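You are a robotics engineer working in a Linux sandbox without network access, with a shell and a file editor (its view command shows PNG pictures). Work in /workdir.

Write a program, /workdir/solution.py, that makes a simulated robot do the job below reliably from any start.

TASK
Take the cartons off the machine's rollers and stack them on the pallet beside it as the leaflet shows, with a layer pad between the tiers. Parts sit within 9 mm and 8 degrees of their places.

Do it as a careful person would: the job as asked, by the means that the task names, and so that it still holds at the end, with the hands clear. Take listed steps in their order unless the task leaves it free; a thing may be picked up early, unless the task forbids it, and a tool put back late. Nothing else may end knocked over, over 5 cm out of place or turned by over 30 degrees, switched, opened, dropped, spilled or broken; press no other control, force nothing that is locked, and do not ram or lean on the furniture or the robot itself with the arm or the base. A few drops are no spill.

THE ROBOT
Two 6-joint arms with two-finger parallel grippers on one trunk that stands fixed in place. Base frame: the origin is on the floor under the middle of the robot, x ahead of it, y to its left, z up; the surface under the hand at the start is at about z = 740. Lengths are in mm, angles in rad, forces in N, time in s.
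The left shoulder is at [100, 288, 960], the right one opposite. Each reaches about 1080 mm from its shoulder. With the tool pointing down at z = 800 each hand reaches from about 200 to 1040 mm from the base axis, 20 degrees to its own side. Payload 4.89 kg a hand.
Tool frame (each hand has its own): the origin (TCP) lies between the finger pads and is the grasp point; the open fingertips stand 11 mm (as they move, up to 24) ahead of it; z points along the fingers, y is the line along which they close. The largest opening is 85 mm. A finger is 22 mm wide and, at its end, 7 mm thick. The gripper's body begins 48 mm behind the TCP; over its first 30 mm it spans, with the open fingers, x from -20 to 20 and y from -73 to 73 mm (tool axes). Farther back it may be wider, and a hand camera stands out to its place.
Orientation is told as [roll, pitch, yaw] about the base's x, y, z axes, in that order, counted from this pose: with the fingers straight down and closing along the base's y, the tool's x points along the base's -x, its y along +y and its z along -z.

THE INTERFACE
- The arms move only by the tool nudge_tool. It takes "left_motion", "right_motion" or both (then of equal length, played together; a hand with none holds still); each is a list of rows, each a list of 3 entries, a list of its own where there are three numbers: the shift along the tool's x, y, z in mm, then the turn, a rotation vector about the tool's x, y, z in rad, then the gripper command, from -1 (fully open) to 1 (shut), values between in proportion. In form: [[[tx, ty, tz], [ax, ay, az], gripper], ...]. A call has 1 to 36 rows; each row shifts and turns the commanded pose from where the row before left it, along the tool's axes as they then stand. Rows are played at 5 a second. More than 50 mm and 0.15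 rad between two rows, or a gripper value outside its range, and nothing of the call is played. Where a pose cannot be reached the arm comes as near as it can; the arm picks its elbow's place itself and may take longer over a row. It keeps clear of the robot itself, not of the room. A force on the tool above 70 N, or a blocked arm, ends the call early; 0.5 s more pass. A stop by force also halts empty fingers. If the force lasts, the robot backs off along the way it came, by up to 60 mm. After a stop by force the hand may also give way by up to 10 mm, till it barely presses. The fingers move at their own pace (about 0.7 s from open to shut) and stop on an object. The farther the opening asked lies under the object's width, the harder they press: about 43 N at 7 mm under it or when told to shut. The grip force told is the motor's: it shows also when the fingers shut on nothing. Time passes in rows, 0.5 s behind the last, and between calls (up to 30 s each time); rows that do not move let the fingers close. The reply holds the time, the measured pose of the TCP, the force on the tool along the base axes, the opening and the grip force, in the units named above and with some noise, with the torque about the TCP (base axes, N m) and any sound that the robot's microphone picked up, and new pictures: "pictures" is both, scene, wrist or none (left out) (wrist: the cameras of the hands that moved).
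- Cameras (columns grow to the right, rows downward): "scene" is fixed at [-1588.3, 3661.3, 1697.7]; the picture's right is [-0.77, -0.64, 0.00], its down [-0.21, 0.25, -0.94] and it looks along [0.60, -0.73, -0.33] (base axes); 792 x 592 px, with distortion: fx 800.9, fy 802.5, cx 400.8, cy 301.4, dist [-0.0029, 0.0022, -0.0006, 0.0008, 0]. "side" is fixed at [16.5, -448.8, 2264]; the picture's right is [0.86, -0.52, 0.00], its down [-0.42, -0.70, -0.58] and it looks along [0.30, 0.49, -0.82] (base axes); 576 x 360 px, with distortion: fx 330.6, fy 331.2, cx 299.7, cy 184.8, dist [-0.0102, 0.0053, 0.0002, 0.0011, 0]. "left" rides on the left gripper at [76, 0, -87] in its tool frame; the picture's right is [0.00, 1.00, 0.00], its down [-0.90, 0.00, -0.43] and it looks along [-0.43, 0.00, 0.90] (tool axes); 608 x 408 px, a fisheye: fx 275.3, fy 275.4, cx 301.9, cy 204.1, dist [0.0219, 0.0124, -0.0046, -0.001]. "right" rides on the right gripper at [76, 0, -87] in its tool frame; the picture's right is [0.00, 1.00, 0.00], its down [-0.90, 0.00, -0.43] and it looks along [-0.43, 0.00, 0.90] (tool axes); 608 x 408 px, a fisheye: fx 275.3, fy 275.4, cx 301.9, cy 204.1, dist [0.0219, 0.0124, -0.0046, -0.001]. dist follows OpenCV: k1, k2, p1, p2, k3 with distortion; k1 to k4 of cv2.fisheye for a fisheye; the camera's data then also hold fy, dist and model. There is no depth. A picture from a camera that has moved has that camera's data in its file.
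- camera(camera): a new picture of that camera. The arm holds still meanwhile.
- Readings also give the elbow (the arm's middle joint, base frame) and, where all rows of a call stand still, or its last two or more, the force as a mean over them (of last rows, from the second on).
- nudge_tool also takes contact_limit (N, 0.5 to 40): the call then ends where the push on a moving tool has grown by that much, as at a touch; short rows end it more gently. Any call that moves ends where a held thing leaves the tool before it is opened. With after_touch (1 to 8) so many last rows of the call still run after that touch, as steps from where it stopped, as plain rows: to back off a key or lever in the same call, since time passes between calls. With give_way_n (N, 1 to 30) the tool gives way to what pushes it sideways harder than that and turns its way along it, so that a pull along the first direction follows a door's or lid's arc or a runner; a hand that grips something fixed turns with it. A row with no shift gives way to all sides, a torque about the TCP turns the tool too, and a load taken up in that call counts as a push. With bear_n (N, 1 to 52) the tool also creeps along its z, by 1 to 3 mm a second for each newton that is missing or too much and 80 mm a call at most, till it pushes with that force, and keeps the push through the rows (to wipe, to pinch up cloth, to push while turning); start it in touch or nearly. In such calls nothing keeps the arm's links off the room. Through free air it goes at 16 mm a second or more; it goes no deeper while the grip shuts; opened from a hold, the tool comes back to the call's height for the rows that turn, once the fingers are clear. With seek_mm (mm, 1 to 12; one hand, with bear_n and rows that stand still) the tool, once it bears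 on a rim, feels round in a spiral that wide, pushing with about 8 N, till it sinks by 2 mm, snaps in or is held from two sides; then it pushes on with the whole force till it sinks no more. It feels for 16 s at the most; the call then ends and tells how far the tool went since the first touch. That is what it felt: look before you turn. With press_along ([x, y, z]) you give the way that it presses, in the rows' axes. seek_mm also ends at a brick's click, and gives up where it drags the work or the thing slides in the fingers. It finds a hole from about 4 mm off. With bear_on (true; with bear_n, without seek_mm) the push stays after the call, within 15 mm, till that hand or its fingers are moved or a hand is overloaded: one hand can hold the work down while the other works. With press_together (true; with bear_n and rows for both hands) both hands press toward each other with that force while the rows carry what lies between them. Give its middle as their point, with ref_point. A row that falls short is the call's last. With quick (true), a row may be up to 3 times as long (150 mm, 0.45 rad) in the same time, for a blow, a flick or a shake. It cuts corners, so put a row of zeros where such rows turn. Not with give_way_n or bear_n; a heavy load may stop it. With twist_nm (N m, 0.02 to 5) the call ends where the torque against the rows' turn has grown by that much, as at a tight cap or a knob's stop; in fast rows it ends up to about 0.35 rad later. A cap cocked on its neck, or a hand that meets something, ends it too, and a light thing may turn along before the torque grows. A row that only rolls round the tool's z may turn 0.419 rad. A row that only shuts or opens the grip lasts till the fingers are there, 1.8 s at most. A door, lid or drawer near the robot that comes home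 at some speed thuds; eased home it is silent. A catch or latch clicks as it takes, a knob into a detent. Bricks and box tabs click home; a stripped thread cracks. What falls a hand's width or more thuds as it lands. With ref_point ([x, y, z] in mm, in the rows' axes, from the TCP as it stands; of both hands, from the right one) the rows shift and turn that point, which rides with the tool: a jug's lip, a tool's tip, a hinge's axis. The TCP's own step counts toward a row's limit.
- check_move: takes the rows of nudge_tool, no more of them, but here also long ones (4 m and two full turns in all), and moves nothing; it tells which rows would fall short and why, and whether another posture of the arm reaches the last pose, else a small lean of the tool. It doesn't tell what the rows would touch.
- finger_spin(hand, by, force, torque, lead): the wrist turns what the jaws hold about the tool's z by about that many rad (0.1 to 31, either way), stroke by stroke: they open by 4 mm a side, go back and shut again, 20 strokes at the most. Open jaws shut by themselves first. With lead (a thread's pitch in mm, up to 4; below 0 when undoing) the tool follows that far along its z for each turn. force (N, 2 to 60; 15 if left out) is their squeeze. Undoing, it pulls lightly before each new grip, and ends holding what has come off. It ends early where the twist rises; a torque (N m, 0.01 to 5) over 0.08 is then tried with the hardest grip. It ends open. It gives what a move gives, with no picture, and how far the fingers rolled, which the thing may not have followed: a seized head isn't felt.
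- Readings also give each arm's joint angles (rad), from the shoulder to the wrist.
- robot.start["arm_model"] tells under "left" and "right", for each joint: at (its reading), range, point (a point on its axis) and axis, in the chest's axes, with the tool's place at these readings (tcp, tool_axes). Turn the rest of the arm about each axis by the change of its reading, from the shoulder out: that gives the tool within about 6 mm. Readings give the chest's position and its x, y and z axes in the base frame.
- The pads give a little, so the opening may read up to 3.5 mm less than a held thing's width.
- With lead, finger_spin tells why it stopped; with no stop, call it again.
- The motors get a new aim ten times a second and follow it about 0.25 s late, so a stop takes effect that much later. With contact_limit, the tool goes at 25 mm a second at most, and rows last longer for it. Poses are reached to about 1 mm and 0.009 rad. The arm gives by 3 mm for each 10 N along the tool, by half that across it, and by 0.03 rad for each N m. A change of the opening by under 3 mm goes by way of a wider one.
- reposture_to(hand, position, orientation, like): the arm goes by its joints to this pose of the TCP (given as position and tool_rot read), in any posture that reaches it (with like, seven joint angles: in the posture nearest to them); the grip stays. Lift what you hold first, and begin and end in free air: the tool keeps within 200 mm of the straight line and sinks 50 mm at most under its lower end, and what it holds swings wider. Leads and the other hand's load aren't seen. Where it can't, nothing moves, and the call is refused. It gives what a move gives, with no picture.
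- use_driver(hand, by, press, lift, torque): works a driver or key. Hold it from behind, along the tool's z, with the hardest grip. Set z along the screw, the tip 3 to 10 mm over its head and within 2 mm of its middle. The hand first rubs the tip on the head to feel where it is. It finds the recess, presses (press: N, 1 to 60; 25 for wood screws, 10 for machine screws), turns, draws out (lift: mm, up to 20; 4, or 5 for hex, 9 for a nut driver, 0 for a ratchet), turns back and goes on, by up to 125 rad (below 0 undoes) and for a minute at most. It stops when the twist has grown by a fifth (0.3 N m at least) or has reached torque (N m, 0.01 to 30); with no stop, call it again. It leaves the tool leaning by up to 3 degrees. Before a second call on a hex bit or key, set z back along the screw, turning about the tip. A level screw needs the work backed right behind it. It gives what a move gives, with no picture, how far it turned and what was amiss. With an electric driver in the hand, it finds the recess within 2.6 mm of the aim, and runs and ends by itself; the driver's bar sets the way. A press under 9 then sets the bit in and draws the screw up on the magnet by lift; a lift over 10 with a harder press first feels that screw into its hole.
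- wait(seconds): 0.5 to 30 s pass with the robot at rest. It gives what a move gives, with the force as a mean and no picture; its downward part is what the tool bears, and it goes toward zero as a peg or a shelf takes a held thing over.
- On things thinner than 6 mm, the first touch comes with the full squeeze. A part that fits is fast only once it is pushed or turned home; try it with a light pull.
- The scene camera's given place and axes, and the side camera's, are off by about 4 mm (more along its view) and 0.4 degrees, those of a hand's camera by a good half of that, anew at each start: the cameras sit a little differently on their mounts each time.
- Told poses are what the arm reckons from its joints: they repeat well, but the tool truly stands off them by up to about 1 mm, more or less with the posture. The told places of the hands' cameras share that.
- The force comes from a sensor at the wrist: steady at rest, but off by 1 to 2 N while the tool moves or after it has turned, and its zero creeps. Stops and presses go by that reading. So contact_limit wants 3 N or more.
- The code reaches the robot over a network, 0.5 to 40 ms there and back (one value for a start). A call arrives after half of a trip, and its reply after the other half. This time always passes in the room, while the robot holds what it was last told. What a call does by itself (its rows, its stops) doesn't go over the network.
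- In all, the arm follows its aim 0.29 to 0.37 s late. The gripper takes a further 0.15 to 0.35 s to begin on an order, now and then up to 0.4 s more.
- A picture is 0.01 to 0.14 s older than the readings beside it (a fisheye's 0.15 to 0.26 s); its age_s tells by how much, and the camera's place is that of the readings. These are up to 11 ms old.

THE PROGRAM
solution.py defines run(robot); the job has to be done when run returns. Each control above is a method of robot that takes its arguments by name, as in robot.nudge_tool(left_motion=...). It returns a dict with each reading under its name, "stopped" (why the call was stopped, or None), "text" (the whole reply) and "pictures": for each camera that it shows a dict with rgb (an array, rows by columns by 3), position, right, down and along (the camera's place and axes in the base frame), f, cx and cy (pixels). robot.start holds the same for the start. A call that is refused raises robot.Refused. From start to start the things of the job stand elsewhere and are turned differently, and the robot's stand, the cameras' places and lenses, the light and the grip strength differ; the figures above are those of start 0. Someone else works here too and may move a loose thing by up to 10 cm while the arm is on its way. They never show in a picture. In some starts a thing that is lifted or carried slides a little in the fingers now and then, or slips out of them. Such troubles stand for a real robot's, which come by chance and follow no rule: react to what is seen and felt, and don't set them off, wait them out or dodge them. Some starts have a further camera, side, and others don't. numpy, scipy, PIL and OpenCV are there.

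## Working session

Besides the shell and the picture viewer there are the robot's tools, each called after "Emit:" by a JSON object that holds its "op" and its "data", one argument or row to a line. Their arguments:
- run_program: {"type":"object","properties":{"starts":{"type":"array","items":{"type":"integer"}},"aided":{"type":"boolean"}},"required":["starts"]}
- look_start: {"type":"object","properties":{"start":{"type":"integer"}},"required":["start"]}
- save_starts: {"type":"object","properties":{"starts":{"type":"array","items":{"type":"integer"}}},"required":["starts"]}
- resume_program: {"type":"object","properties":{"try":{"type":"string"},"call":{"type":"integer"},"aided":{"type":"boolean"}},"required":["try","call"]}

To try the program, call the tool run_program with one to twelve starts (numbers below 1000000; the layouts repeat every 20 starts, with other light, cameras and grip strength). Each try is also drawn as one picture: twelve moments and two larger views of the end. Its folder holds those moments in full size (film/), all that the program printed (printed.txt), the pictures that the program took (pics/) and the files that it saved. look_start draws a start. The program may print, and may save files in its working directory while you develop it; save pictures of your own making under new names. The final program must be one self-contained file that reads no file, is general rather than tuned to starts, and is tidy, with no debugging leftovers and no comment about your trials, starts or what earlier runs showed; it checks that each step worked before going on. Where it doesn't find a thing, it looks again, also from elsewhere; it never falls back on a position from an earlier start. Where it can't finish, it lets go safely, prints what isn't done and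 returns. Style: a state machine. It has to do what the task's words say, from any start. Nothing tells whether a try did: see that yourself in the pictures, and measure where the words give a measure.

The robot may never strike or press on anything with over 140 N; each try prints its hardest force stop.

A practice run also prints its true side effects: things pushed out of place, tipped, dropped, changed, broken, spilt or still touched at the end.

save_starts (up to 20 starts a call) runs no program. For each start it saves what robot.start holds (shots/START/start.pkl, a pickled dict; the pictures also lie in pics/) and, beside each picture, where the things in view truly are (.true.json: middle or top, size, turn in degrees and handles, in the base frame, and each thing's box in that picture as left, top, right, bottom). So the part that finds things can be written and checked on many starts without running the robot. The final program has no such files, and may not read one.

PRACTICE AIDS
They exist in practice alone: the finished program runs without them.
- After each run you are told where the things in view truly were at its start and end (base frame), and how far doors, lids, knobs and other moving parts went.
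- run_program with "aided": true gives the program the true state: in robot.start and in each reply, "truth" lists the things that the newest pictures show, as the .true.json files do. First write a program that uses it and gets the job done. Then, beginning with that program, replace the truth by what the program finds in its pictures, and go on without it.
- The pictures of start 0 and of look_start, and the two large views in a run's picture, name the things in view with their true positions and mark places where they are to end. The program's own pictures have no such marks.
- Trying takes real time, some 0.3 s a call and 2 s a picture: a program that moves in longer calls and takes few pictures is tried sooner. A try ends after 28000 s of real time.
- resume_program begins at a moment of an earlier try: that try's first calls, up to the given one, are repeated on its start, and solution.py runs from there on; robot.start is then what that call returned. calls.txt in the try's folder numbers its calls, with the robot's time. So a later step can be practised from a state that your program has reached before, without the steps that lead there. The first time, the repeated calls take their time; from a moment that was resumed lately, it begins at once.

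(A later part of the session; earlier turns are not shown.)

View /workdir/v.png

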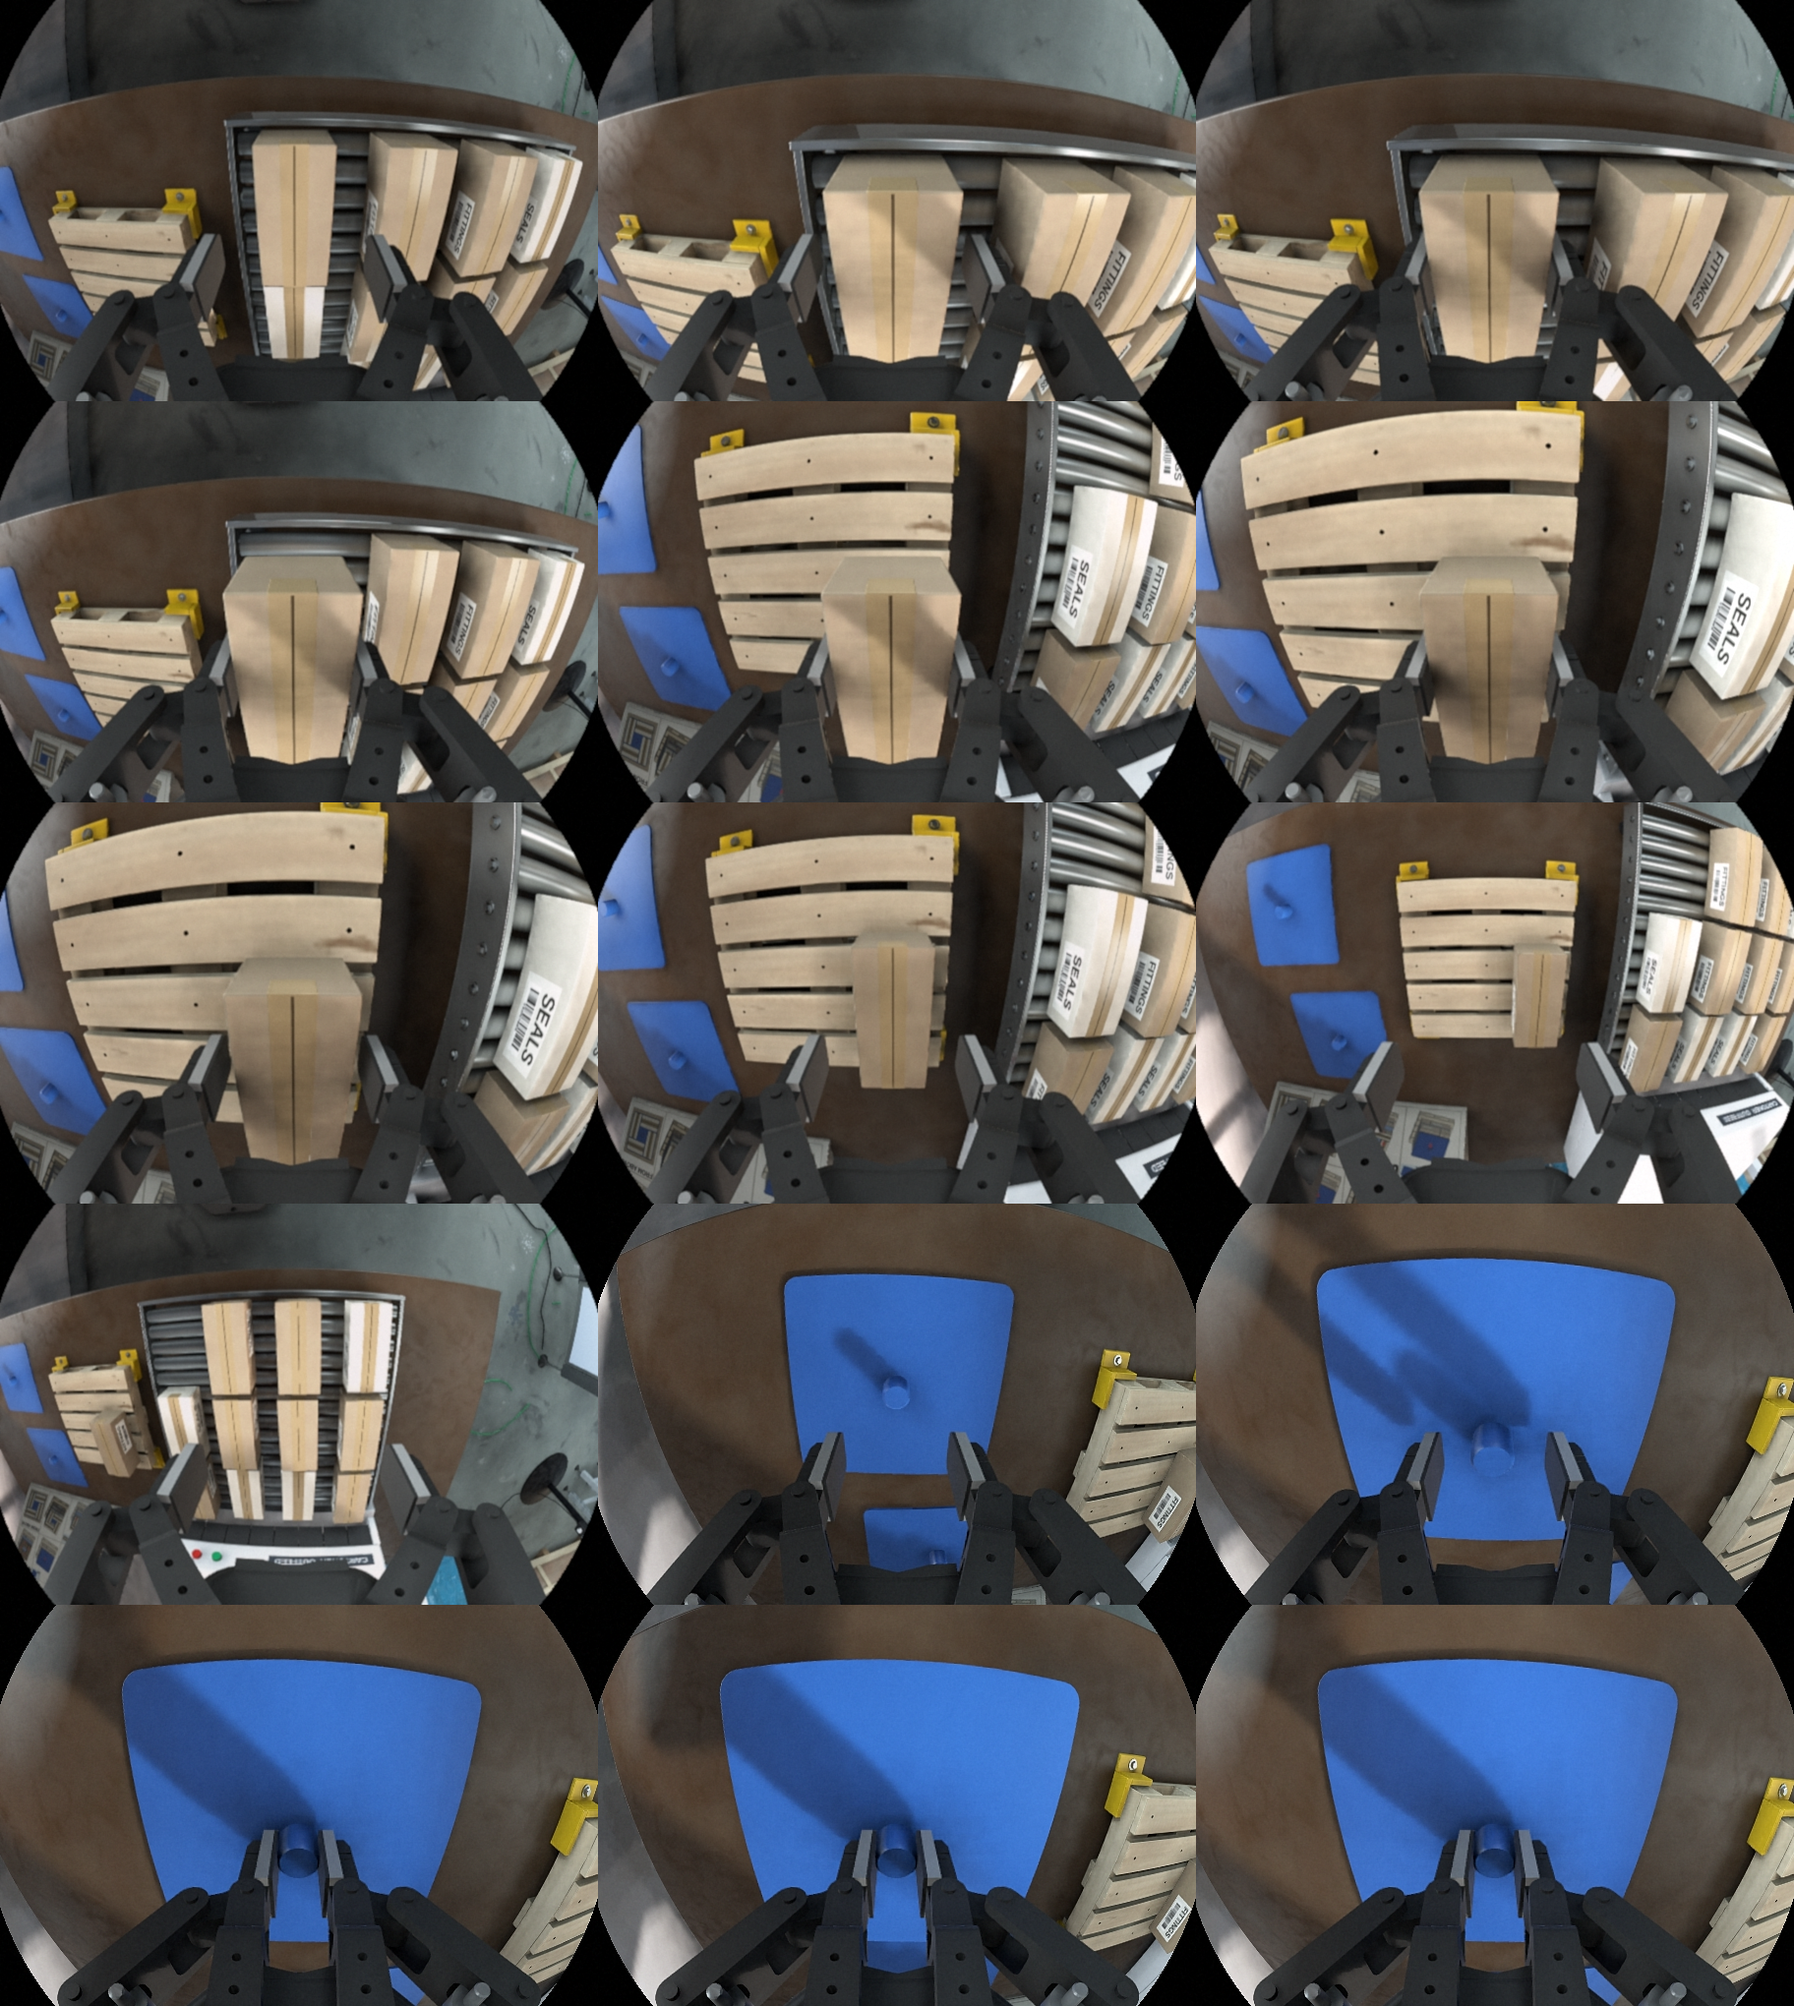

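```bash
cd /workdir; df -h . | tail -1; cat > dev/aided.py <<'E'
import numpy as np, cv2, pickle
from scipy.spatial.transform import Rotation as Rot
R0=np.diag([-1.,1.,-1.])
def Rof(rpy): return Rot.from_euler('xyz',rpy).as_matrix()@R0
def rz(a): return Rot.from_euler('z',a).as_matrix()
def wrap(a,p=2*np.pi): return (a+p/2)%p-p/2
LOG=[]
def reach(hand,p,R):
    base=np.array([60,420 if hand=='left' else -420,960.]); s=1 if hand=='left' else -1
    w=p-242*R[:,2]-base
    r=np.hypot(w[0],w[1]); q=np.arctan2(w[1],w[0])+s*np.arcsin(min(1,133/r))*0+0
    q=np.arctan2(w[1],w[0])+s*np.arcsin(min(1,30/r))
    f=np.array([np.cos(q),np.sin(q),0]); n=np.array([-f[1],f[0],0])
    a5=np.cross(R[:,2],n); a5/=np.linalg.norm(a5)
    if a5@f<0: a5=-a5
    e=w-100*a5
    return 817-np.hypot(e@f,e[2])
class Arm:
    def __init__(s,robot,hand):
        s.r=robot; s.h=hand; s.g=-1.0; s.take(robot.start)
    def take(s,r):
        s.last=r; s.p=np.array(r[s.h+'_position']); s.R=Rof(r[s.h+'_tool_rot']); s.open=r[s.h+'_opening']
    def path(s,wps,opening=None,step=40,ang=0.14,**kw):
        if opening is not None: s.g=float(np.clip(1-opening/42.5,-1,1))
        rows=[];p0,Rc=s.p,s.R
        for p,R in wps:
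            p=np.array(p,float); rv=Rot.from_matrix(Rc.T@R).as_rotvec()
            n=max(1,int(np.ceil(max(np.linalg.norm(p-p0)/step,np.linalg.norm(rv)/ang))))
            for i in range(n):
                rows.append([list(map(float,Rc.T@(p-p0)/n)),list(map(float,rv/n)),s.g]); Rc=Rc@Rot.from_rotvec(rv/n).as_matrix()
            p0=p
        for i in range(0,len(rows),36):
            r=s.r.nudge_tool(**{s.h+'_motion':rows[i:i+36]},**kw); s.take(r)
            if r['stopped']:
                if 'as was asked' not in r['stopped']: print('STOP',r['t'],s.h,r['stopped'],s.p,s.open)
                break
        if 'sound' in r['text'] or 'heard' in r['text']: print('SOUND',r['t'],[l for l in r['text'].split('\n') if 'sound' in l or 'heard' in l])
        return r['stopped']
    def go(s,p,R=None,opening=None,**kw): return s.path([(p,s.R if R is None else R)],opening,**kw)
    def grip(s,o):
        s.g=float(np.clip(1-o/42.5,-1,1)); s.take(s.r.nudge_tool(**{s.h+'_motion':[[[0,0,0],[0,0,0],s.g]]}))
    def snap(s,tag):
        r=s.r.camera(camera=s.h)
        LOG.append(dict(tag=tag,hand=s.h,p=s.p,R=s.R,open=s.open,truth=r['truth'],t=r['t']))
        return r['truth']
SL=[(57,-27,-90),(27,57,0),(-57,27,-90),(-27,-57,0)]
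def run(robot):
    try: job(robot)
    finally: pickle.dump(LOG,open('log.pkl','wb'))
def job(robot):
    L=Arm(robot,'left'); Rr=Arm(robot,'right')
    T=robot.start['truth']
    pal=[t for t in T if 'pallet' in t['name']][0]; pc=np.array(pal['centre'])*[1,1,0]
    def look(a,tgt,h,yaw,tag,back=30):
        for b,tilt in [(back,0),(back+40,0),(back+80,0),(back+120,0),(back+150,.2)]:
            R=Rof([0,-tilt,yaw]); p=np.array(tgt)+rz(yaw)@[-b,0,h]
            if reach(a.h,p,R)>12: break
        a.path([([a.p[0],a.p[1],max(a.p[2],min(p[2],a.p[2]+30))],a.R),(p,R)],85)
        return a.snap(tag)
    look(Rr,pc+[0,0,778],230,0,'pallet'); look(Rr,pc+[0,0,778],150,1.2,'pallet')
    look(Rr,pc+[0,-280,743],300,0,'pads',back=0)
    park=lambda: Rr.go([480,-480,1050],R0,85)
    park()
    look(L,pc+[0,0,778],230,0,'pallet'); look(L,pc+[0,0,778],150,-1.4,'pallet')
    zs=778
    for tier in range(3):
        kind='white' if tier==2 else 'brown'; H=40 if tier==2 else 48
        slots=[(x,y if tier!=1 else -y,a) for x,y,a in SL]
        slots=[slots[i] for i in ((3,0,1,2) if tier!=1 else (1,0,3,2))]
        for sx,sy,sa in slots:
            sa=np.radians(sa); sp=pc+[sx,sy,zs+H]
            for attempt in range(4):
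                T=look(L,pc+[-20,340,840],260,0,'rollers',back=-20)
                cs=[t for t in T if kind in t['name'] and not(np.abs(np.array(t['centre'])-pc)[:2].max()<100) ]
                cs+=[t for t in T if kind in t['name'] and np.abs(np.array(t['centre'])-pc)[:2].max()<100 and t['foot_top_z'][0]>zs-3 and attempt and min(np.hypot(t['centre'][0]-pc[0]-x,t['centre'][1]-pc[1]-y) for x,y,_ in slots)>8]
                cs=[t for t in cs if t['tilt']<10]
                if not cs: print('none left'); return
                c=min(cs,key=lambda t:t['centre'][1]+0.1*t['centre'][0])
                off=-np.sign((rz(-sa)@[sx,sy,0])[0])*15
                for tilt in (0,.15,.3,.45):
                    Rs=Rof([0,-tilt,sa]); ps=sp+rz(sa)@[off,0,-5]
                    if reach('left',ps+[0,0,65],Rs)>15: break
                for k in range(3):
                    cy=wrap(np.radians(c['yaw']),np.pi); Rg=Rof([0,-tilt,cy])
                    pg=np.array([*c['centre'][:2],c['foot_top_z'][1]-5])+rz(cy)@[off,0,0]
                    L.path([(pg+[0,0,85],Rg)],68)
                    T=L.snap('pre')
                    c2=min([t for t in T if kind in t['name']],key=lambda t:np.linalg.norm(np.array(t['centre'])-c['centre']))
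                    if np.linalg.norm(np.array(c2['centre'])-c['centre'])<2: break
                    print('MOVED',L.last['t'],c,c2); c=c2
                L.go(pg+[0,0,30],Rg)
                if L.go(pg,Rg,contact_limit=6):
                    print('TOUCH on way down',L.last['t'],L.p-pg); L.go(L.p+[0,0,80]); continue
                L.grip(0)
                if abs(L.open-49)>4: print('BADGRIP',L.open); L.grip(70); L.go(L.p+[0,0,80]); continue
                def rel(T):
                    t=min([t for t in T if kind in t['name']],key=lambda t:np.linalg.norm(np.array(t['centre'])-L.p))
                    return np.round(rz(-np.arctan2(-L.R[0,1],L.R[1,1]))@(np.array(t['centre'])-L.p)),t['tilt'],t['yaw']
                zc=max(pg[2],ps[2])+H+14
                st=L.go([pg[0],pg[1],zc],Rg)
                r1=rel(L.snap('lifted'))
                if not st: st=L.go([ps[0],ps[1],zc],Rs)
                if not st and zc>ps[2]+H+15: st=L.go(ps+[0,0,H+14],Rs)
                T=L.snap('over'); r2=rel(T)
                if st or L.open<40:
                    print('LOST',L.last['t'],r1,r2,L.open,L.p)
                    robot.wait(seconds=1); T=L.snap('lost'); print([ (t['name'][6:11],t['centre'],t['yaw'],t['tilt']) for t in T if 'carton' in t['name']]); continue
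                if np.abs(r2[0]-[-off,0,5-H/2]).max()>2 or r2[1]>1: print('SLID',L.last['t'],off,r1,r2)
                ps=ps-rz(sa)@[r2[0][0]+off,0,0]
                out=np.array([np.sign(sx),np.sign(sy),0])*3
                L.go(ps+out+[0,0,H+12],Rs)
                st=L.path([(ps+out+[0,0,8],Rs),(ps+[0,0,5],Rs),(ps-[0,0,6],Rs)],contact_limit=5)
                if abs(L.p[2]-ps[2])>2: print('PLACE dz',L.p[2]-ps[2],st)
                L.grip(64); L.go(L.p+[0,0,75]); T=L.snap('placed')
                t=min([t for t in T if kind in t['name']],key=lambda t:np.linalg.norm(np.array(t['centre'])-sp+[0,0,H/2]))
                print('placed',tier,round(L.last['t']),tilt,np.array(t['centre'])-sp+[0,0,H/2],t['yaw'],t['tilt'])
                break
        zs+=H
        look(L,pc+[0,0,zs],170,-0.5,'tier')
        if tier==2: break
        L.go([pc[0]-60,pc[1]+380,1080],R0)
        for attempt in range(4):
            T=look(Rr,pc+[0,-280,743],300,0,'pads',back=0)
            ps_=[t for t in T if 'pad' in t['name'] and (np.abs(np.array(t['centre'])-pc)[:2].max()>100)]
            if not ps_: print('no pad'); return
            c=min(ps_,key=lambda t:t['centre'][0])
            for k in range(3):
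                cy=wrap(np.radians(c['yaw']),np.pi/2); Rg=Rof([0,0,cy]); pg=np.array([*c['centre'][:2],c['foot_top_z'][0]+29.5])
                Rr.go(pg+[0,0,100],Rg,50); T=Rr.snap('padpre')
                c2=min([t for t in T if 'pad' in t['name']],key=lambda t:np.linalg.norm(np.array(t['centre'])-c['centre']))
                if np.linalg.norm(np.array(c2['centre'])-c['centre'])<2: break
                print('MOVED',Rr.last['t'],c,c2); c=c2
            Rr.go(pg+[0,0,25],Rg); Rr.go(pg,Rg,contact_limit=6); Rr.grip(0)
            if abs(Rr.open-19)>4: print('BADGRIP pad',Rr.open); Rr.grip(50); Rr.go(Rr.p+[0,0,80]); continue
            ps=pc+[0,0,zs+29.5]
            st=Rr.go([pg[0],pg[1],ps[2]+25],Rg); Rr.snap('padlifted')
            if not st: st=Rr.go(ps+[0,0,25],R0)
            T=Rr.snap('padover')
            if st or Rr.open<10:
                robot.wait(seconds=1); T=Rr.snap('lost'); print('LOSTPAD',Rr.last['t'],Rr.p,[t for t in T if 'pad' in t['name']]); continue
            t=min([t for t in T if 'pad' in t['name']],key=lambda t:np.linalg.norm(np.array(t['centre'])-Rr.p))
            print('pad in hand',np.array(t['centre'])-Rr.p,t['yaw'],t['tilt'])
            Rr.go(ps-[0,0,8],R0,contact_limit=5); print('pad dz',Rr.p[2]-ps[2])
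            Rr.grip(45); Rr.go(Rr.p+[0,0,100]); T=Rr.snap('padplaced')
            t=min([t for t in T if 'pad' in t['name']],key=lambda t:np.linalg.norm(np.array(t['centre'])-ps))
            print('pad placed',np.array(t['centre'])-pc,t['yaw'],t['tilt'],t['foot_top_z'])
            break
        park(); zs+=2.5
        look(L,pc+[0,0,zs],200,-0.5,'padcheck')
    L.go([pc[0]-60,pc[1]+380,1080],R0)
E
cp dev/aided.py solution.py
```

```text
/dev/vda        252G  1.6G   80G   2% /
```

Emit:
{"op": "run_program", "data": {
  "starts": [4,9,13,19],
  "aided": true
}}

```text
start 4: the program crashed; ended at 2 s after 2 calls; force stops 0; side effects: none; picture: runs/006_start4/film.png
truly, at the start (base frame, mm): small brown carton middle [597.0, 82.0, 816.0], turned 0.0 degrees; small brown carton middle [833.0, 82.0, 816.0], turned 1.0 degrees; small brown carton middle [715.0, 334.0, 816.0], turned 1.0 degrees; small brown carton middle [597.0, 250.0, 816.0], turned 1.0 degrees; layer pad middle [650.0, -427.0, 751.0], turned -92.0 degrees; small brown carton middle [833.0, 334.0, 816.0], turned 1.0 degrees; small brown carton middle [715.0, 250.0, 816.0], turned 1.0 degrees; small brown carton middle [597.0, 166.0, 816.0], turned 1.0 degrees; small brown carton middle [715.0, 166.0, 816.0], turned 0.0 degrees; layer pad middle [868.0, -377.0, 751.0], turned 90.0 degrees; small white carton middle [597.0, 334.0, 812.0], turned 1.0 degrees; small white carton middle [715.0, 82.0, 812.0], turned 1.0 degrees; small white carton middle [833.0, 250.0, 812.0], turned 0.0 degrees; small white carton middle [833.0, 166.0, 812.0], turned -1.0 degrees; small pallet middle [735.0, -132.0, 759.0], turned -90.0 degrees
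truly, at the end (base frame, mm): small brown carton middle [597.0, 82.0, 816.0], turned 0.0 degrees; small brown carton middle [833.0, 82.0, 816.0], turned 1.0 degrees; small brown carton middle [715.0, 334.0, 816.0], turned 1.0 degrees; small brown carton middle [597.0, 250.0, 816.0], turned 1.0 degrees; layer pad middle [650.0, -427.0, 751.0], turned -92.0 degrees; small brown carton middle [833.0, 334.0, 816.0], turned 1.0 degrees; small brown carton middle [715.0, 250.0, 816.0], turned 1.0 degrees; small brown carton middle [597.0, 166.0, 816.0], turned 1.0 degrees; small brown carton middle [715.0, 166.0, 816.0], turned 0.0 degrees; layer pad middle [868.0, -377.0, 751.0], turned 90.0 degrees; small white carton middle [597.0, 334.0, 812.0], turned 1.0 degrees; small white carton middle [715.0, 82.0, 812.0], turned 1.0 degrees; small white carton middle [833.0, 250.0, 812.0], turned 0.0 degrees; small white carton middle [833.0, 166.0, 812.0], turned -1.0 degrees; small pallet middle [735.0, -132.0, 759.0], turned -90.0 degrees
Traceback (most recent call last):
  File "solution.py", line 48, in run
    try: job(robot)
         ~~~^^^^^^^
  File "solution.py", line 60, in job
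    look(Rr,pc+[0,0,778],230,0,'pallet'); look(Rr,pc+[0,0,778],150,1.2,'pallet')
    ~~~~^^^^^^^^^^^^^^^^^^^^^^^^^^^^^^^^
  File "solution.py", line 59, in look
    return a.snap(tag)
           ~~~~~~^^^^^
  File "solution.py", line 44, in snap
    LOG.append(dict(tag=tag,hand=s.h,p=s.p,R=s.R,open=s.open,truth=r['truth'],t=r['t']))
                                                                                ~^^^^^
KeyError: 't'

start 9: the program crashed; ended at 2 s after 2 calls; force stops 0; side effects: none; picture: runs/006_start9/film.png
truly, at the start (base frame, mm): small brown carton middle [547.0, 82.0, 816.0], turned 0.0 degrees; small brown carton middle [783.0, 82.0, 816.0], turned 1.0 degrees; small brown carton middle [665.0, 334.0, 816.0], turned 1.0 degrees; small brown carton middle [545.0, 264.0, 816.0], turned 2.0 degrees; layer pad middle [569.0, -407.0, 751.0], turned -91.0 degrees; small brown carton middle [783.0, 334.0, 816.0], turned 1.0 degrees; small brown carton middle [665.0, 250.0, 816.0], turned 1.0 degrees; small brown carton middle [546.0, 162.0, 816.0], turned -1.0 degrees; small brown carton middle [665.0, 166.0, 816.0], turned 0.0 degrees; layer pad middle [783.0, -384.0, 751.0], turned 83.0 degrees; small white carton middle [547.0, 334.0, 812.0], turned 1.0 degrees; small white carton middle [665.0, 82.0, 812.0], turned 1.0 degrees; small white carton middle [783.0, 250.0, 812.0], turned 0.0 degrees; small white carton middle [783.0, 166.0, 812.0], turned -1.0 degrees; small pallet middle [685.0, -132.0, 759.0], turned -90.0 degrees
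truly, at the end (base frame, mm): small brown carton middle [547.0, 82.0, 816.0], turned 0.0 degrees; small brown carton middle [783.0, 82.0, 816.0], turned 1.0 degrees; small brown carton middle [665.0, 334.0, 816.0], turned 1.0 degrees; small brown carton middle [545.0, 264.0, 816.0], turned 2.0 degrees; layer pad middle [569.0, -407.0, 751.0], turned -91.0 degrees; small brown carton middle [783.0, 334.0, 816.0], turned 1.0 degrees; small brown carton middle [665.0, 250.0, 816.0], turned 1.0 degrees; small brown carton middle [546.0, 162.0, 816.0], turned -1.0 degrees; small brown carton middle [665.0, 166.0, 816.0], turned 0.0 degrees; layer pad middle [783.0, -384.0, 751.0], turned 83.0 degrees; small white carton middle [547.0, 334.0, 812.0], turned 1.0 degrees; small white carton middle [665.0, 82.0, 812.0], turned 1.0 degrees; small white carton middle [783.0, 250.0, 812.0], turned 0.0 degrees; small white carton middle [783.0, 166.0, 812.0], turned -1.0 degrees; small pallet middle [685.0, -132.0, 759.0], turned -90.0 degrees
Traceback (most recent call last):
  File "solution.py", line 48, in run
    try: job(robot)
         ~~~^^^^^^^
  File "solution.py", line 60, in job
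    look(Rr,pc+[0,0,778],230,0,'pallet'); look(Rr,pc+[0,0,778],150,1.2,'pallet')
    ~~~~^^^^^^^^^^^^^^^^^^^^^^^^^^^^^^^^
  File "solution.py", line 59, in look
    return a.snap(tag)
           ~~~~~~^^^^^
  File "solution.py", line 44, in snap
    LOG.append(dict(tag=tag,hand=s.h,p=s.p,R=s.R,open=s.open,truth=r['truth'],t=r['t']))
                                                                                ~^^^^^
KeyError: 't'

start 13: the program crashed; ended at 2 s after 2 calls; force stops 0; side effects: none; picture: runs/006_start13/film.png
truly, at the start (base frame, mm): small brown carton middle [447.0, 182.0, 816.0], turned 0.0 degrees; small brown carton middle [683.0, 182.0, 816.0], turned 1.0 degrees; small brown carton middle [565.0, 434.0, 816.0], turned 1.0 degrees; small brown carton middle [447.0, 350.0, 816.0], turned 1.0 degrees; layer pad middle [478.0, -305.0, 751.0], turned -90.0 degrees; small brown carton middle [683.0, 434.0, 816.0], turned 1.0 degrees; small brown carton middle [565.0, 350.0, 816.0], turned 1.0 degrees; small brown carton middle [447.0, 266.0, 816.0], turned 1.0 degrees; small brown carton middle [565.0, 266.0, 816.0], turned 0.0 degrees; layer pad middle [686.0, -274.0, 751.0], turned -97.0 degrees; small white carton middle [447.0, 434.0, 812.0], turned 1.0 degrees; small white carton middle [565.0, 182.0, 812.0], turned 1.0 degrees; small white carton middle [683.0, 350.0, 812.0], turned 0.0 degrees; small white carton middle [683.0, 266.0, 812.0], turned -1.0 degrees; small pallet middle [585.0, -32.0, 759.0], turned -90.0 degrees; leaflet middle [903.0, -180.0, 873.0], turned -87.0 degrees
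truly, at the end (base frame, mm): small brown carton middle [447.0, 182.0, 816.0], turned 0.0 degrees; small brown carton middle [683.0, 182.0, 816.0], turned 1.0 degrees; small brown carton middle [565.0, 434.0, 816.0], turned 1.0 degrees; small brown carton middle [447.0, 350.0, 816.0], turned 1.0 degrees; layer pad middle [478.0, -305.0, 751.0], turned -90.0 degrees; small brown carton middle [683.0, 434.0, 816.0], turned 1.0 degrees; small brown carton middle [565.0, 350.0, 816.0], turned 1.0 degrees; small brown carton middle [447.0, 266.0, 816.0], turned 1.0 degrees; small brown carton middle [565.0, 266.0, 816.0], turned 0.0 degrees; layer pad middle [686.0, -274.0, 751.0], turned -97.0 degrees; small white carton middle [447.0, 434.0, 812.0], turned 1.0 degrees; small white carton middle [565.0, 182.0, 812.0], turned 1.0 degrees; small white carton middle [683.0, 350.0, 812.0], turned 0.0 degrees; small white carton middle [683.0, 266.0, 812.0], turned -1.0 degrees; small pallet middle [585.0, -32.0, 759.0], turned -90.0 degrees; leaflet middle [903.0, -180.0, 873.0], turned -87.0 degrees
Traceback (most recent call last):
  File "solution.py", line 48, in run
    try: job(robot)
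         ~~~^^^^^^^
  File "solution.py", line 60, in job
    look(Rr,pc+[0,0,778],230,0,'pallet'); look(Rr,pc+[0,0,778],150,1.2,'pallet')
    ~~~~^^^^^^^^^^^^^^^^^^^^^^^^^^^^^^^^
  File "solution.py", line 59, in look
    return a.snap(tag)
           ~~~~~~^^^^^
  File "solution.py", line 44, in snap
    LOG.append(dict(tag=tag,hand=s.h,p=s.p,R=s.R,open=s.open,truth=r['truth'],t=r['t']))
                                                                                ~^^^^^
KeyError: 't'

start 19: the program crashed; ended at 1 s after 2 calls; force stops 0; side effects: none; picture: runs/006_start19/film.png
truly, at the start (base frame, mm): small brown carton middle [397.0, 182.0, 816.0], turned 0.0 degrees; small brown carton middle [633.0, 182.0, 816.0], turned 1.0 degrees; small brown carton middle [515.0, 434.0, 816.0], turned 1.0 degrees; small brown carton middle [397.0, 350.0, 816.0], turned 1.0 degrees; layer pad middle [436.0, -263.0, 751.0], turned 179.0 degrees; small brown carton middle [633.0, 434.0, 816.0], turned 1.0 degrees; small brown carton middle [515.0, 350.0, 816.0], turned 1.0 degrees; small brown carton middle [397.0, 266.0, 816.0], turned 1.0 degrees; small brown carton middle [515.0, 266.0, 816.0], turned 0.0 degrees; layer pad middle [664.0, -320.0, 751.0], turned 85.0 degrees; small white carton middle [397.0, 434.0, 812.0], turned 1.0 degrees; small white carton middle [515.0, 182.0, 812.0], turned 1.0 degrees; small white carton middle [633.0, 350.0, 812.0], turned 0.0 degrees; small white carton middle [633.0, 266.0, 812.0], turned -1.0 degrees; small pallet middle [535.0, -32.0, 759.0], turned -90.0 degrees; leaflet middle [888.0, -236.0, 873.0], turned -91.0 degrees
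truly, at the end (base frame, mm): small brown carton middle [397.0, 182.0, 816.0], turned 0.0 degrees; small brown carton middle [633.0, 182.0, 816.0], turned 1.0 degrees; small brown carton middle [515.0, 434.0, 816.0], turned 1.0 degrees; small brown carton middle [397.0, 350.0, 816.0], turned 1.0 degrees; layer pad middle [436.0, -263.0, 751.0], turned 179.0 degrees; small brown carton middle [633.0, 434.0, 816.0], turned 1.0 degrees; small brown carton middle [515.0, 350.0, 816.0], turned 1.0 degrees; small brown carton middle [397.0, 266.0, 816.0], turned 1.0 degrees; small brown carton middle [515.0, 266.0, 816.0], turned 0.0 degrees; layer pad middle [664.0, -320.0, 751.0], turned 85.0 degrees; small white carton middle [397.0, 434.0, 812.0], turned 1.0 degrees; small white carton middle [515.0, 182.0, 812.0], turned 1.0 degrees; small white carton middle [633.0, 350.0, 812.0], turned 0.0 degrees; small white carton middle [633.0, 266.0, 812.0], turned -1.0 degrees; small pallet middle [535.0, -32.0, 759.0], turned -90.0 degrees
Traceback (most recent call last):
  File "solution.py", line 48, in run
    try: job(robot)
         ~~~^^^^^^^
  File "solution.py", line 60, in job
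    look(Rr,pc+[0,0,778],230,0,'pallet'); look(Rr,pc+[0,0,778],150,1.2,'pallet')
    ~~~~^^^^^^^^^^^^^^^^^^^^^^^^^^^^^^^^
  File "solution.py", line 59, in look
    return a.snap(tag)
           ~~~~~~^^^^^
  File "solution.py", line 44, in snap
    LOG.append(dict(tag=tag,hand=s.h,p=s.p,R=s.R,open=s.open,truth=r['truth'],t=r['t']))
                                                                                ~^^^^^
KeyError: 't'
```

```bash
cd /workdir; sed -i "s/truth=r\['truth'\],t=r\['t'\]/truth=r['truth'],t=s.last['t']/; s/^LOG=\[\]/LOG=[]\nimport builtins\ndef print(*a): builtins.print(*a,file=open('out.txt','a'))/" dev/aided.py; cp dev/aided.py solution.py
```

```text
(no output)
```

Emit:
{"op": "run_program", "data": {
  "starts": [4],
  "aided": true
}}

```text
start 4: the program ran to its end; ended at 327 s after 252 calls; force stops 0; side effects: none; picture: runs/007_start4/film.png
truly, at the start (base frame, mm): small brown carton middle [597.0, 82.0, 816.0], turned 0.0 degrees; small brown carton middle [833.0, 82.0, 816.0], turned 1.0 degrees; small brown carton middle [715.0, 334.0, 816.0], turned 1.0 degrees; small brown carton middle [597.0, 250.0, 816.0], turned 1.0 degrees; layer pad middle [650.0, -427.0, 751.0], turned -92.0 degrees; small brown carton middle [833.0, 334.0, 816.0], turned 1.0 degrees; small brown carton middle [715.0, 250.0, 816.0], turned 1.0 degrees; small brown carton middle [597.0, 166.0, 816.0], turned 1.0 degrees; small brown carton middle [715.0, 166.0, 816.0], turned 0.0 degrees; layer pad middle [868.0, -377.0, 751.0], turned 90.0 degrees; small white carton middle [597.0, 334.0, 812.0], turned 1.0 degrees; small white carton middle [715.0, 82.0, 812.0], turned 1.0 degrees; small white carton middle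 [833.0, 250.0, 812.0], turned 0.0 degrees; small white carton middle [833.0, 166.0, 812.0], turned -1.0 degrees; small pallet middle [735.0, -132.0, 759.0], turned -90.0 degrees
truly, at the end (base frame, mm): small brown carton middle [708.0, -189.0, 802.0], turned 0.0 degrees; small brown carton middle [792.0, -159.0, 802.0], turned -90.0 degrees; small brown carton middle [708.0, -75.0, 853.0], turned 0.0 degrees; small brown carton middle [762.0, -188.0, 853.0], turned 0.0 degrees; layer pad middle [736.0, -132.0, 837.0], turned -90.0 degrees; small brown carton middle [674.0, -164.0, 853.0], turned -86.0 degrees; small brown carton middle [792.0, -105.0, 853.0], turned -90.0 degrees; small brown carton middle [763.0, -75.0, 802.0], turned 0.0 degrees; small brown carton middle [678.0, -105.0, 802.0], turned -90.0 degrees; layer pad middle [734.0, -132.0, 888.0], turned 90.0 degrees; small white carton middle [678.0, -105.0, 900.0], turned -90.0 degrees; small white carton middle [708.0, -189.0, 900.0], turned 0.0 degrees; small white carton middle [762.0, -75.0, 900.0], turned 0.0 degrees; small white carton middle [793.0, -158.0, 900.0], turned -90.0 degrees
```

```bash
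cd /workdir; cat runs/007_start4/out.txt | cut -c1-400
```

```text
placed 0 36 0.15 [0. 0. 0.] 0.0 0
placed 0 57 0.3 [0. 0. 0.] -90.0 0
placed 0 77 0 [1. 0. 0.] 0.0 0
placed 0 98 0 [0. 0. 0.] -90.0 0
pad in hand [  0.7   0.2 -18.6] -90.0 0
pad dz -0.39999999999997726
pad placed [  1.   0. 837.] -90.0 0 [826.0, 848.0]
placed 1 153 0.3 [-1.   1.   0.5] 0.0 0
placed 1 173 0.3 [0.  0.  0.5] -90.0 0
placed 1 194 0 [0.  0.  0.5] 0.0 0
SLID 207.7 -15.0 (array([-22.,   2., -20.]), 1, -3.0) (array([-21.,   0., -22.]), 4, -91.0)
PLACE dz 26.399999999999977 stopped in row 2 (left hand): the force on the tool changed by as much as was asked; the commanded pose now lies on the row's line, as far along as the tool got
placed 1 213 0 [-4.  -5.   0.5] -86.0 0
pad in hand [ -0.3   0.3 -18.8] 90.0 0
pad dz 0.6000000000000227
pad placed [ -1.   0. 888.] 90.0 0 [877.0, 899.0]
placed 2 261 0.3 [0. 0. 1.] 0.0 0
placed 2 282 0.45 [1. 1. 1.] -90.0 0
placed 2 302 0 [0. 0. 1.] 0.0 0
placed 2 322 0 [0. 0. 1.] -90.0 0
```

```bash
cd /workdir; cat > dev/data.py <<'E'
import pickle,glob,json,cv2,numpy as np,os
def load(run):
    log=pickle.load(open(f'{run}/log.pkl','rb'))
    fs=[f for f in sorted(glob.glob(f'{run}/pics/*.png'),key=lambda f:int(os.path.basename(f).split('_')[0])) if not os.path.basename(f).startswith('000')]
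    assert len(fs)==len(log),(len(fs),len(log))
    for e,f in zip(log,fs): e['file']=f
    return log
def pic(e):
    p=json.load(open(e['file'][:-3]+'json'))
    for k in('position','right','down','along','dist'): p[k]=np.array(p[k],float)
    p['rgb']=cv2.imread(e['file'])[:,:,::-1].copy(); return p
def sheet(ims,n=3,out='/workdir/v.png',scale=1):
    ims=list(ims); ims+=[ims[0]*0]*(-len(ims)%n)
    im=np.vstack([np.hstack(ims[i*n:i*n+n]) for i in range(len(ims)//n)])
    if scale!=1: im=cv2.resize(im,None,fx=scale,fy=scale,interpolation=cv2.INTER_AREA if scale<1 else cv2.INTER_CUBIC)
    cv2.imwrite(out,im)
E
python3 - <<'E'
import sys; sys.path.insert(0,'dev')
from data import *
log=load('runs/007_start4')
sel=[e for e in log if 195<e['t']<218]
for e in sel:
    print(e['tag'],e['t'],e['p'],e['open'],[(t['centre'],t['yaw'],t['tilt']) for t in e['truth'] if 'brown' in t['name'] and (t['centre'][1]>0 or t['centre'][2]>860)])
sheet([cv2.imread(e['file']) for e in sel],3,scale=0.8)
E
```

```text
rollers 196.3 [ 732.5  208.7 1100.6] 85.1 [([833.0, 334.0, 816.0], 1.0, 0)]
pre 198.3 [818.2 334.3 919.7] 68.5 [([833.0, 334.0, 816.0], 1.0, 0)]
lifted 204.4 [817.2 333.7 932.2] 51.5 [([795.0, 335.0, 912.0], -3.0, 1)]
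over 207.7 [ 678.6 -144.7  934.6] 50.4 [([679.0, -124.0, 913.0], -91.0, 4)]
placed 213.0 [ 675.1 -182.7  972.3] 64.8 []
tier 215.5 [ 673.4  -97.4 1046. ] 85.1 []
```

View /workdir/v.png

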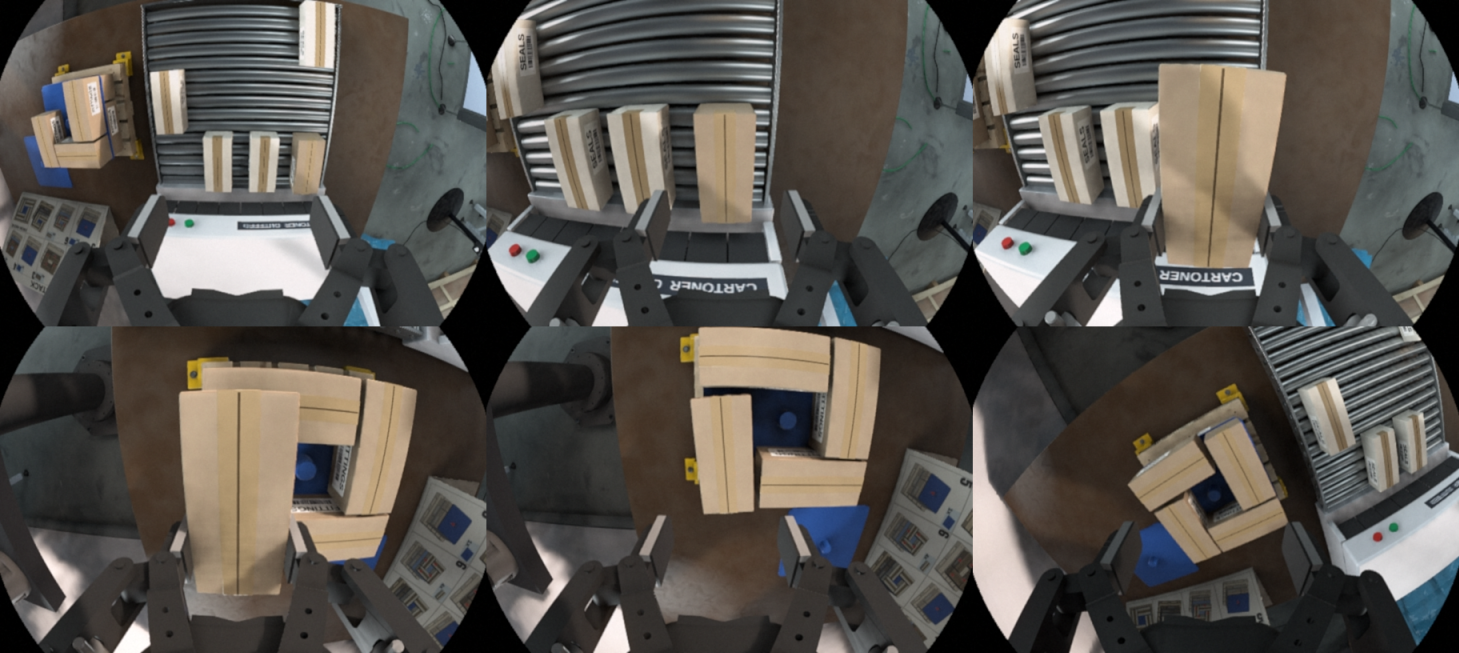

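```bash
cd /workdir; python3 - <<'E'
s=open('dev/aided.py').read()
s=s.replace("s.last=r; s.p=","TR.append((r['t'],s.h,r[s.h+'_position'],r[s.h+'_opening'],r.get('truth'),r['stopped'],r['text'])); s.last=r; s.p=")
s=s.replace("LOG=[]\n","LOG=[];TR=[]\n")
s=s.replace("finally: pickle.dump(LOG,open('log.pkl','wb'))","finally: pickle.dump(LOG,open('log.pkl','wb')); pickle.dump(TR,open('tr.pkl','wb'))")
s=s.replace("                L.grip(0)\n","                L.grip(0); T=L.snap('gripped')\n                c2=min([t for t in T if kind in t['name']],key=lambda t:np.linalg.norm(np.array(t['centre'])-c['centre']))\n                if np.linalg.norm(np.array(c2['centre'])-c['centre'])>4: print('MOVED at grip',L.last['t'],c,c2,L.open); L.grip(70); L.go(L.p+[0,0,80]); continue\n")
s=s.replace("r1=rel(L.snap('lifted'))","r1=rel(L.last['truth'])")
s=s.replace("; Rr.snap('padlifted')","")
open('dev/aided.py','w').write(s)
E
cp dev/aided.py solution.py
```

```text
(no output)
```

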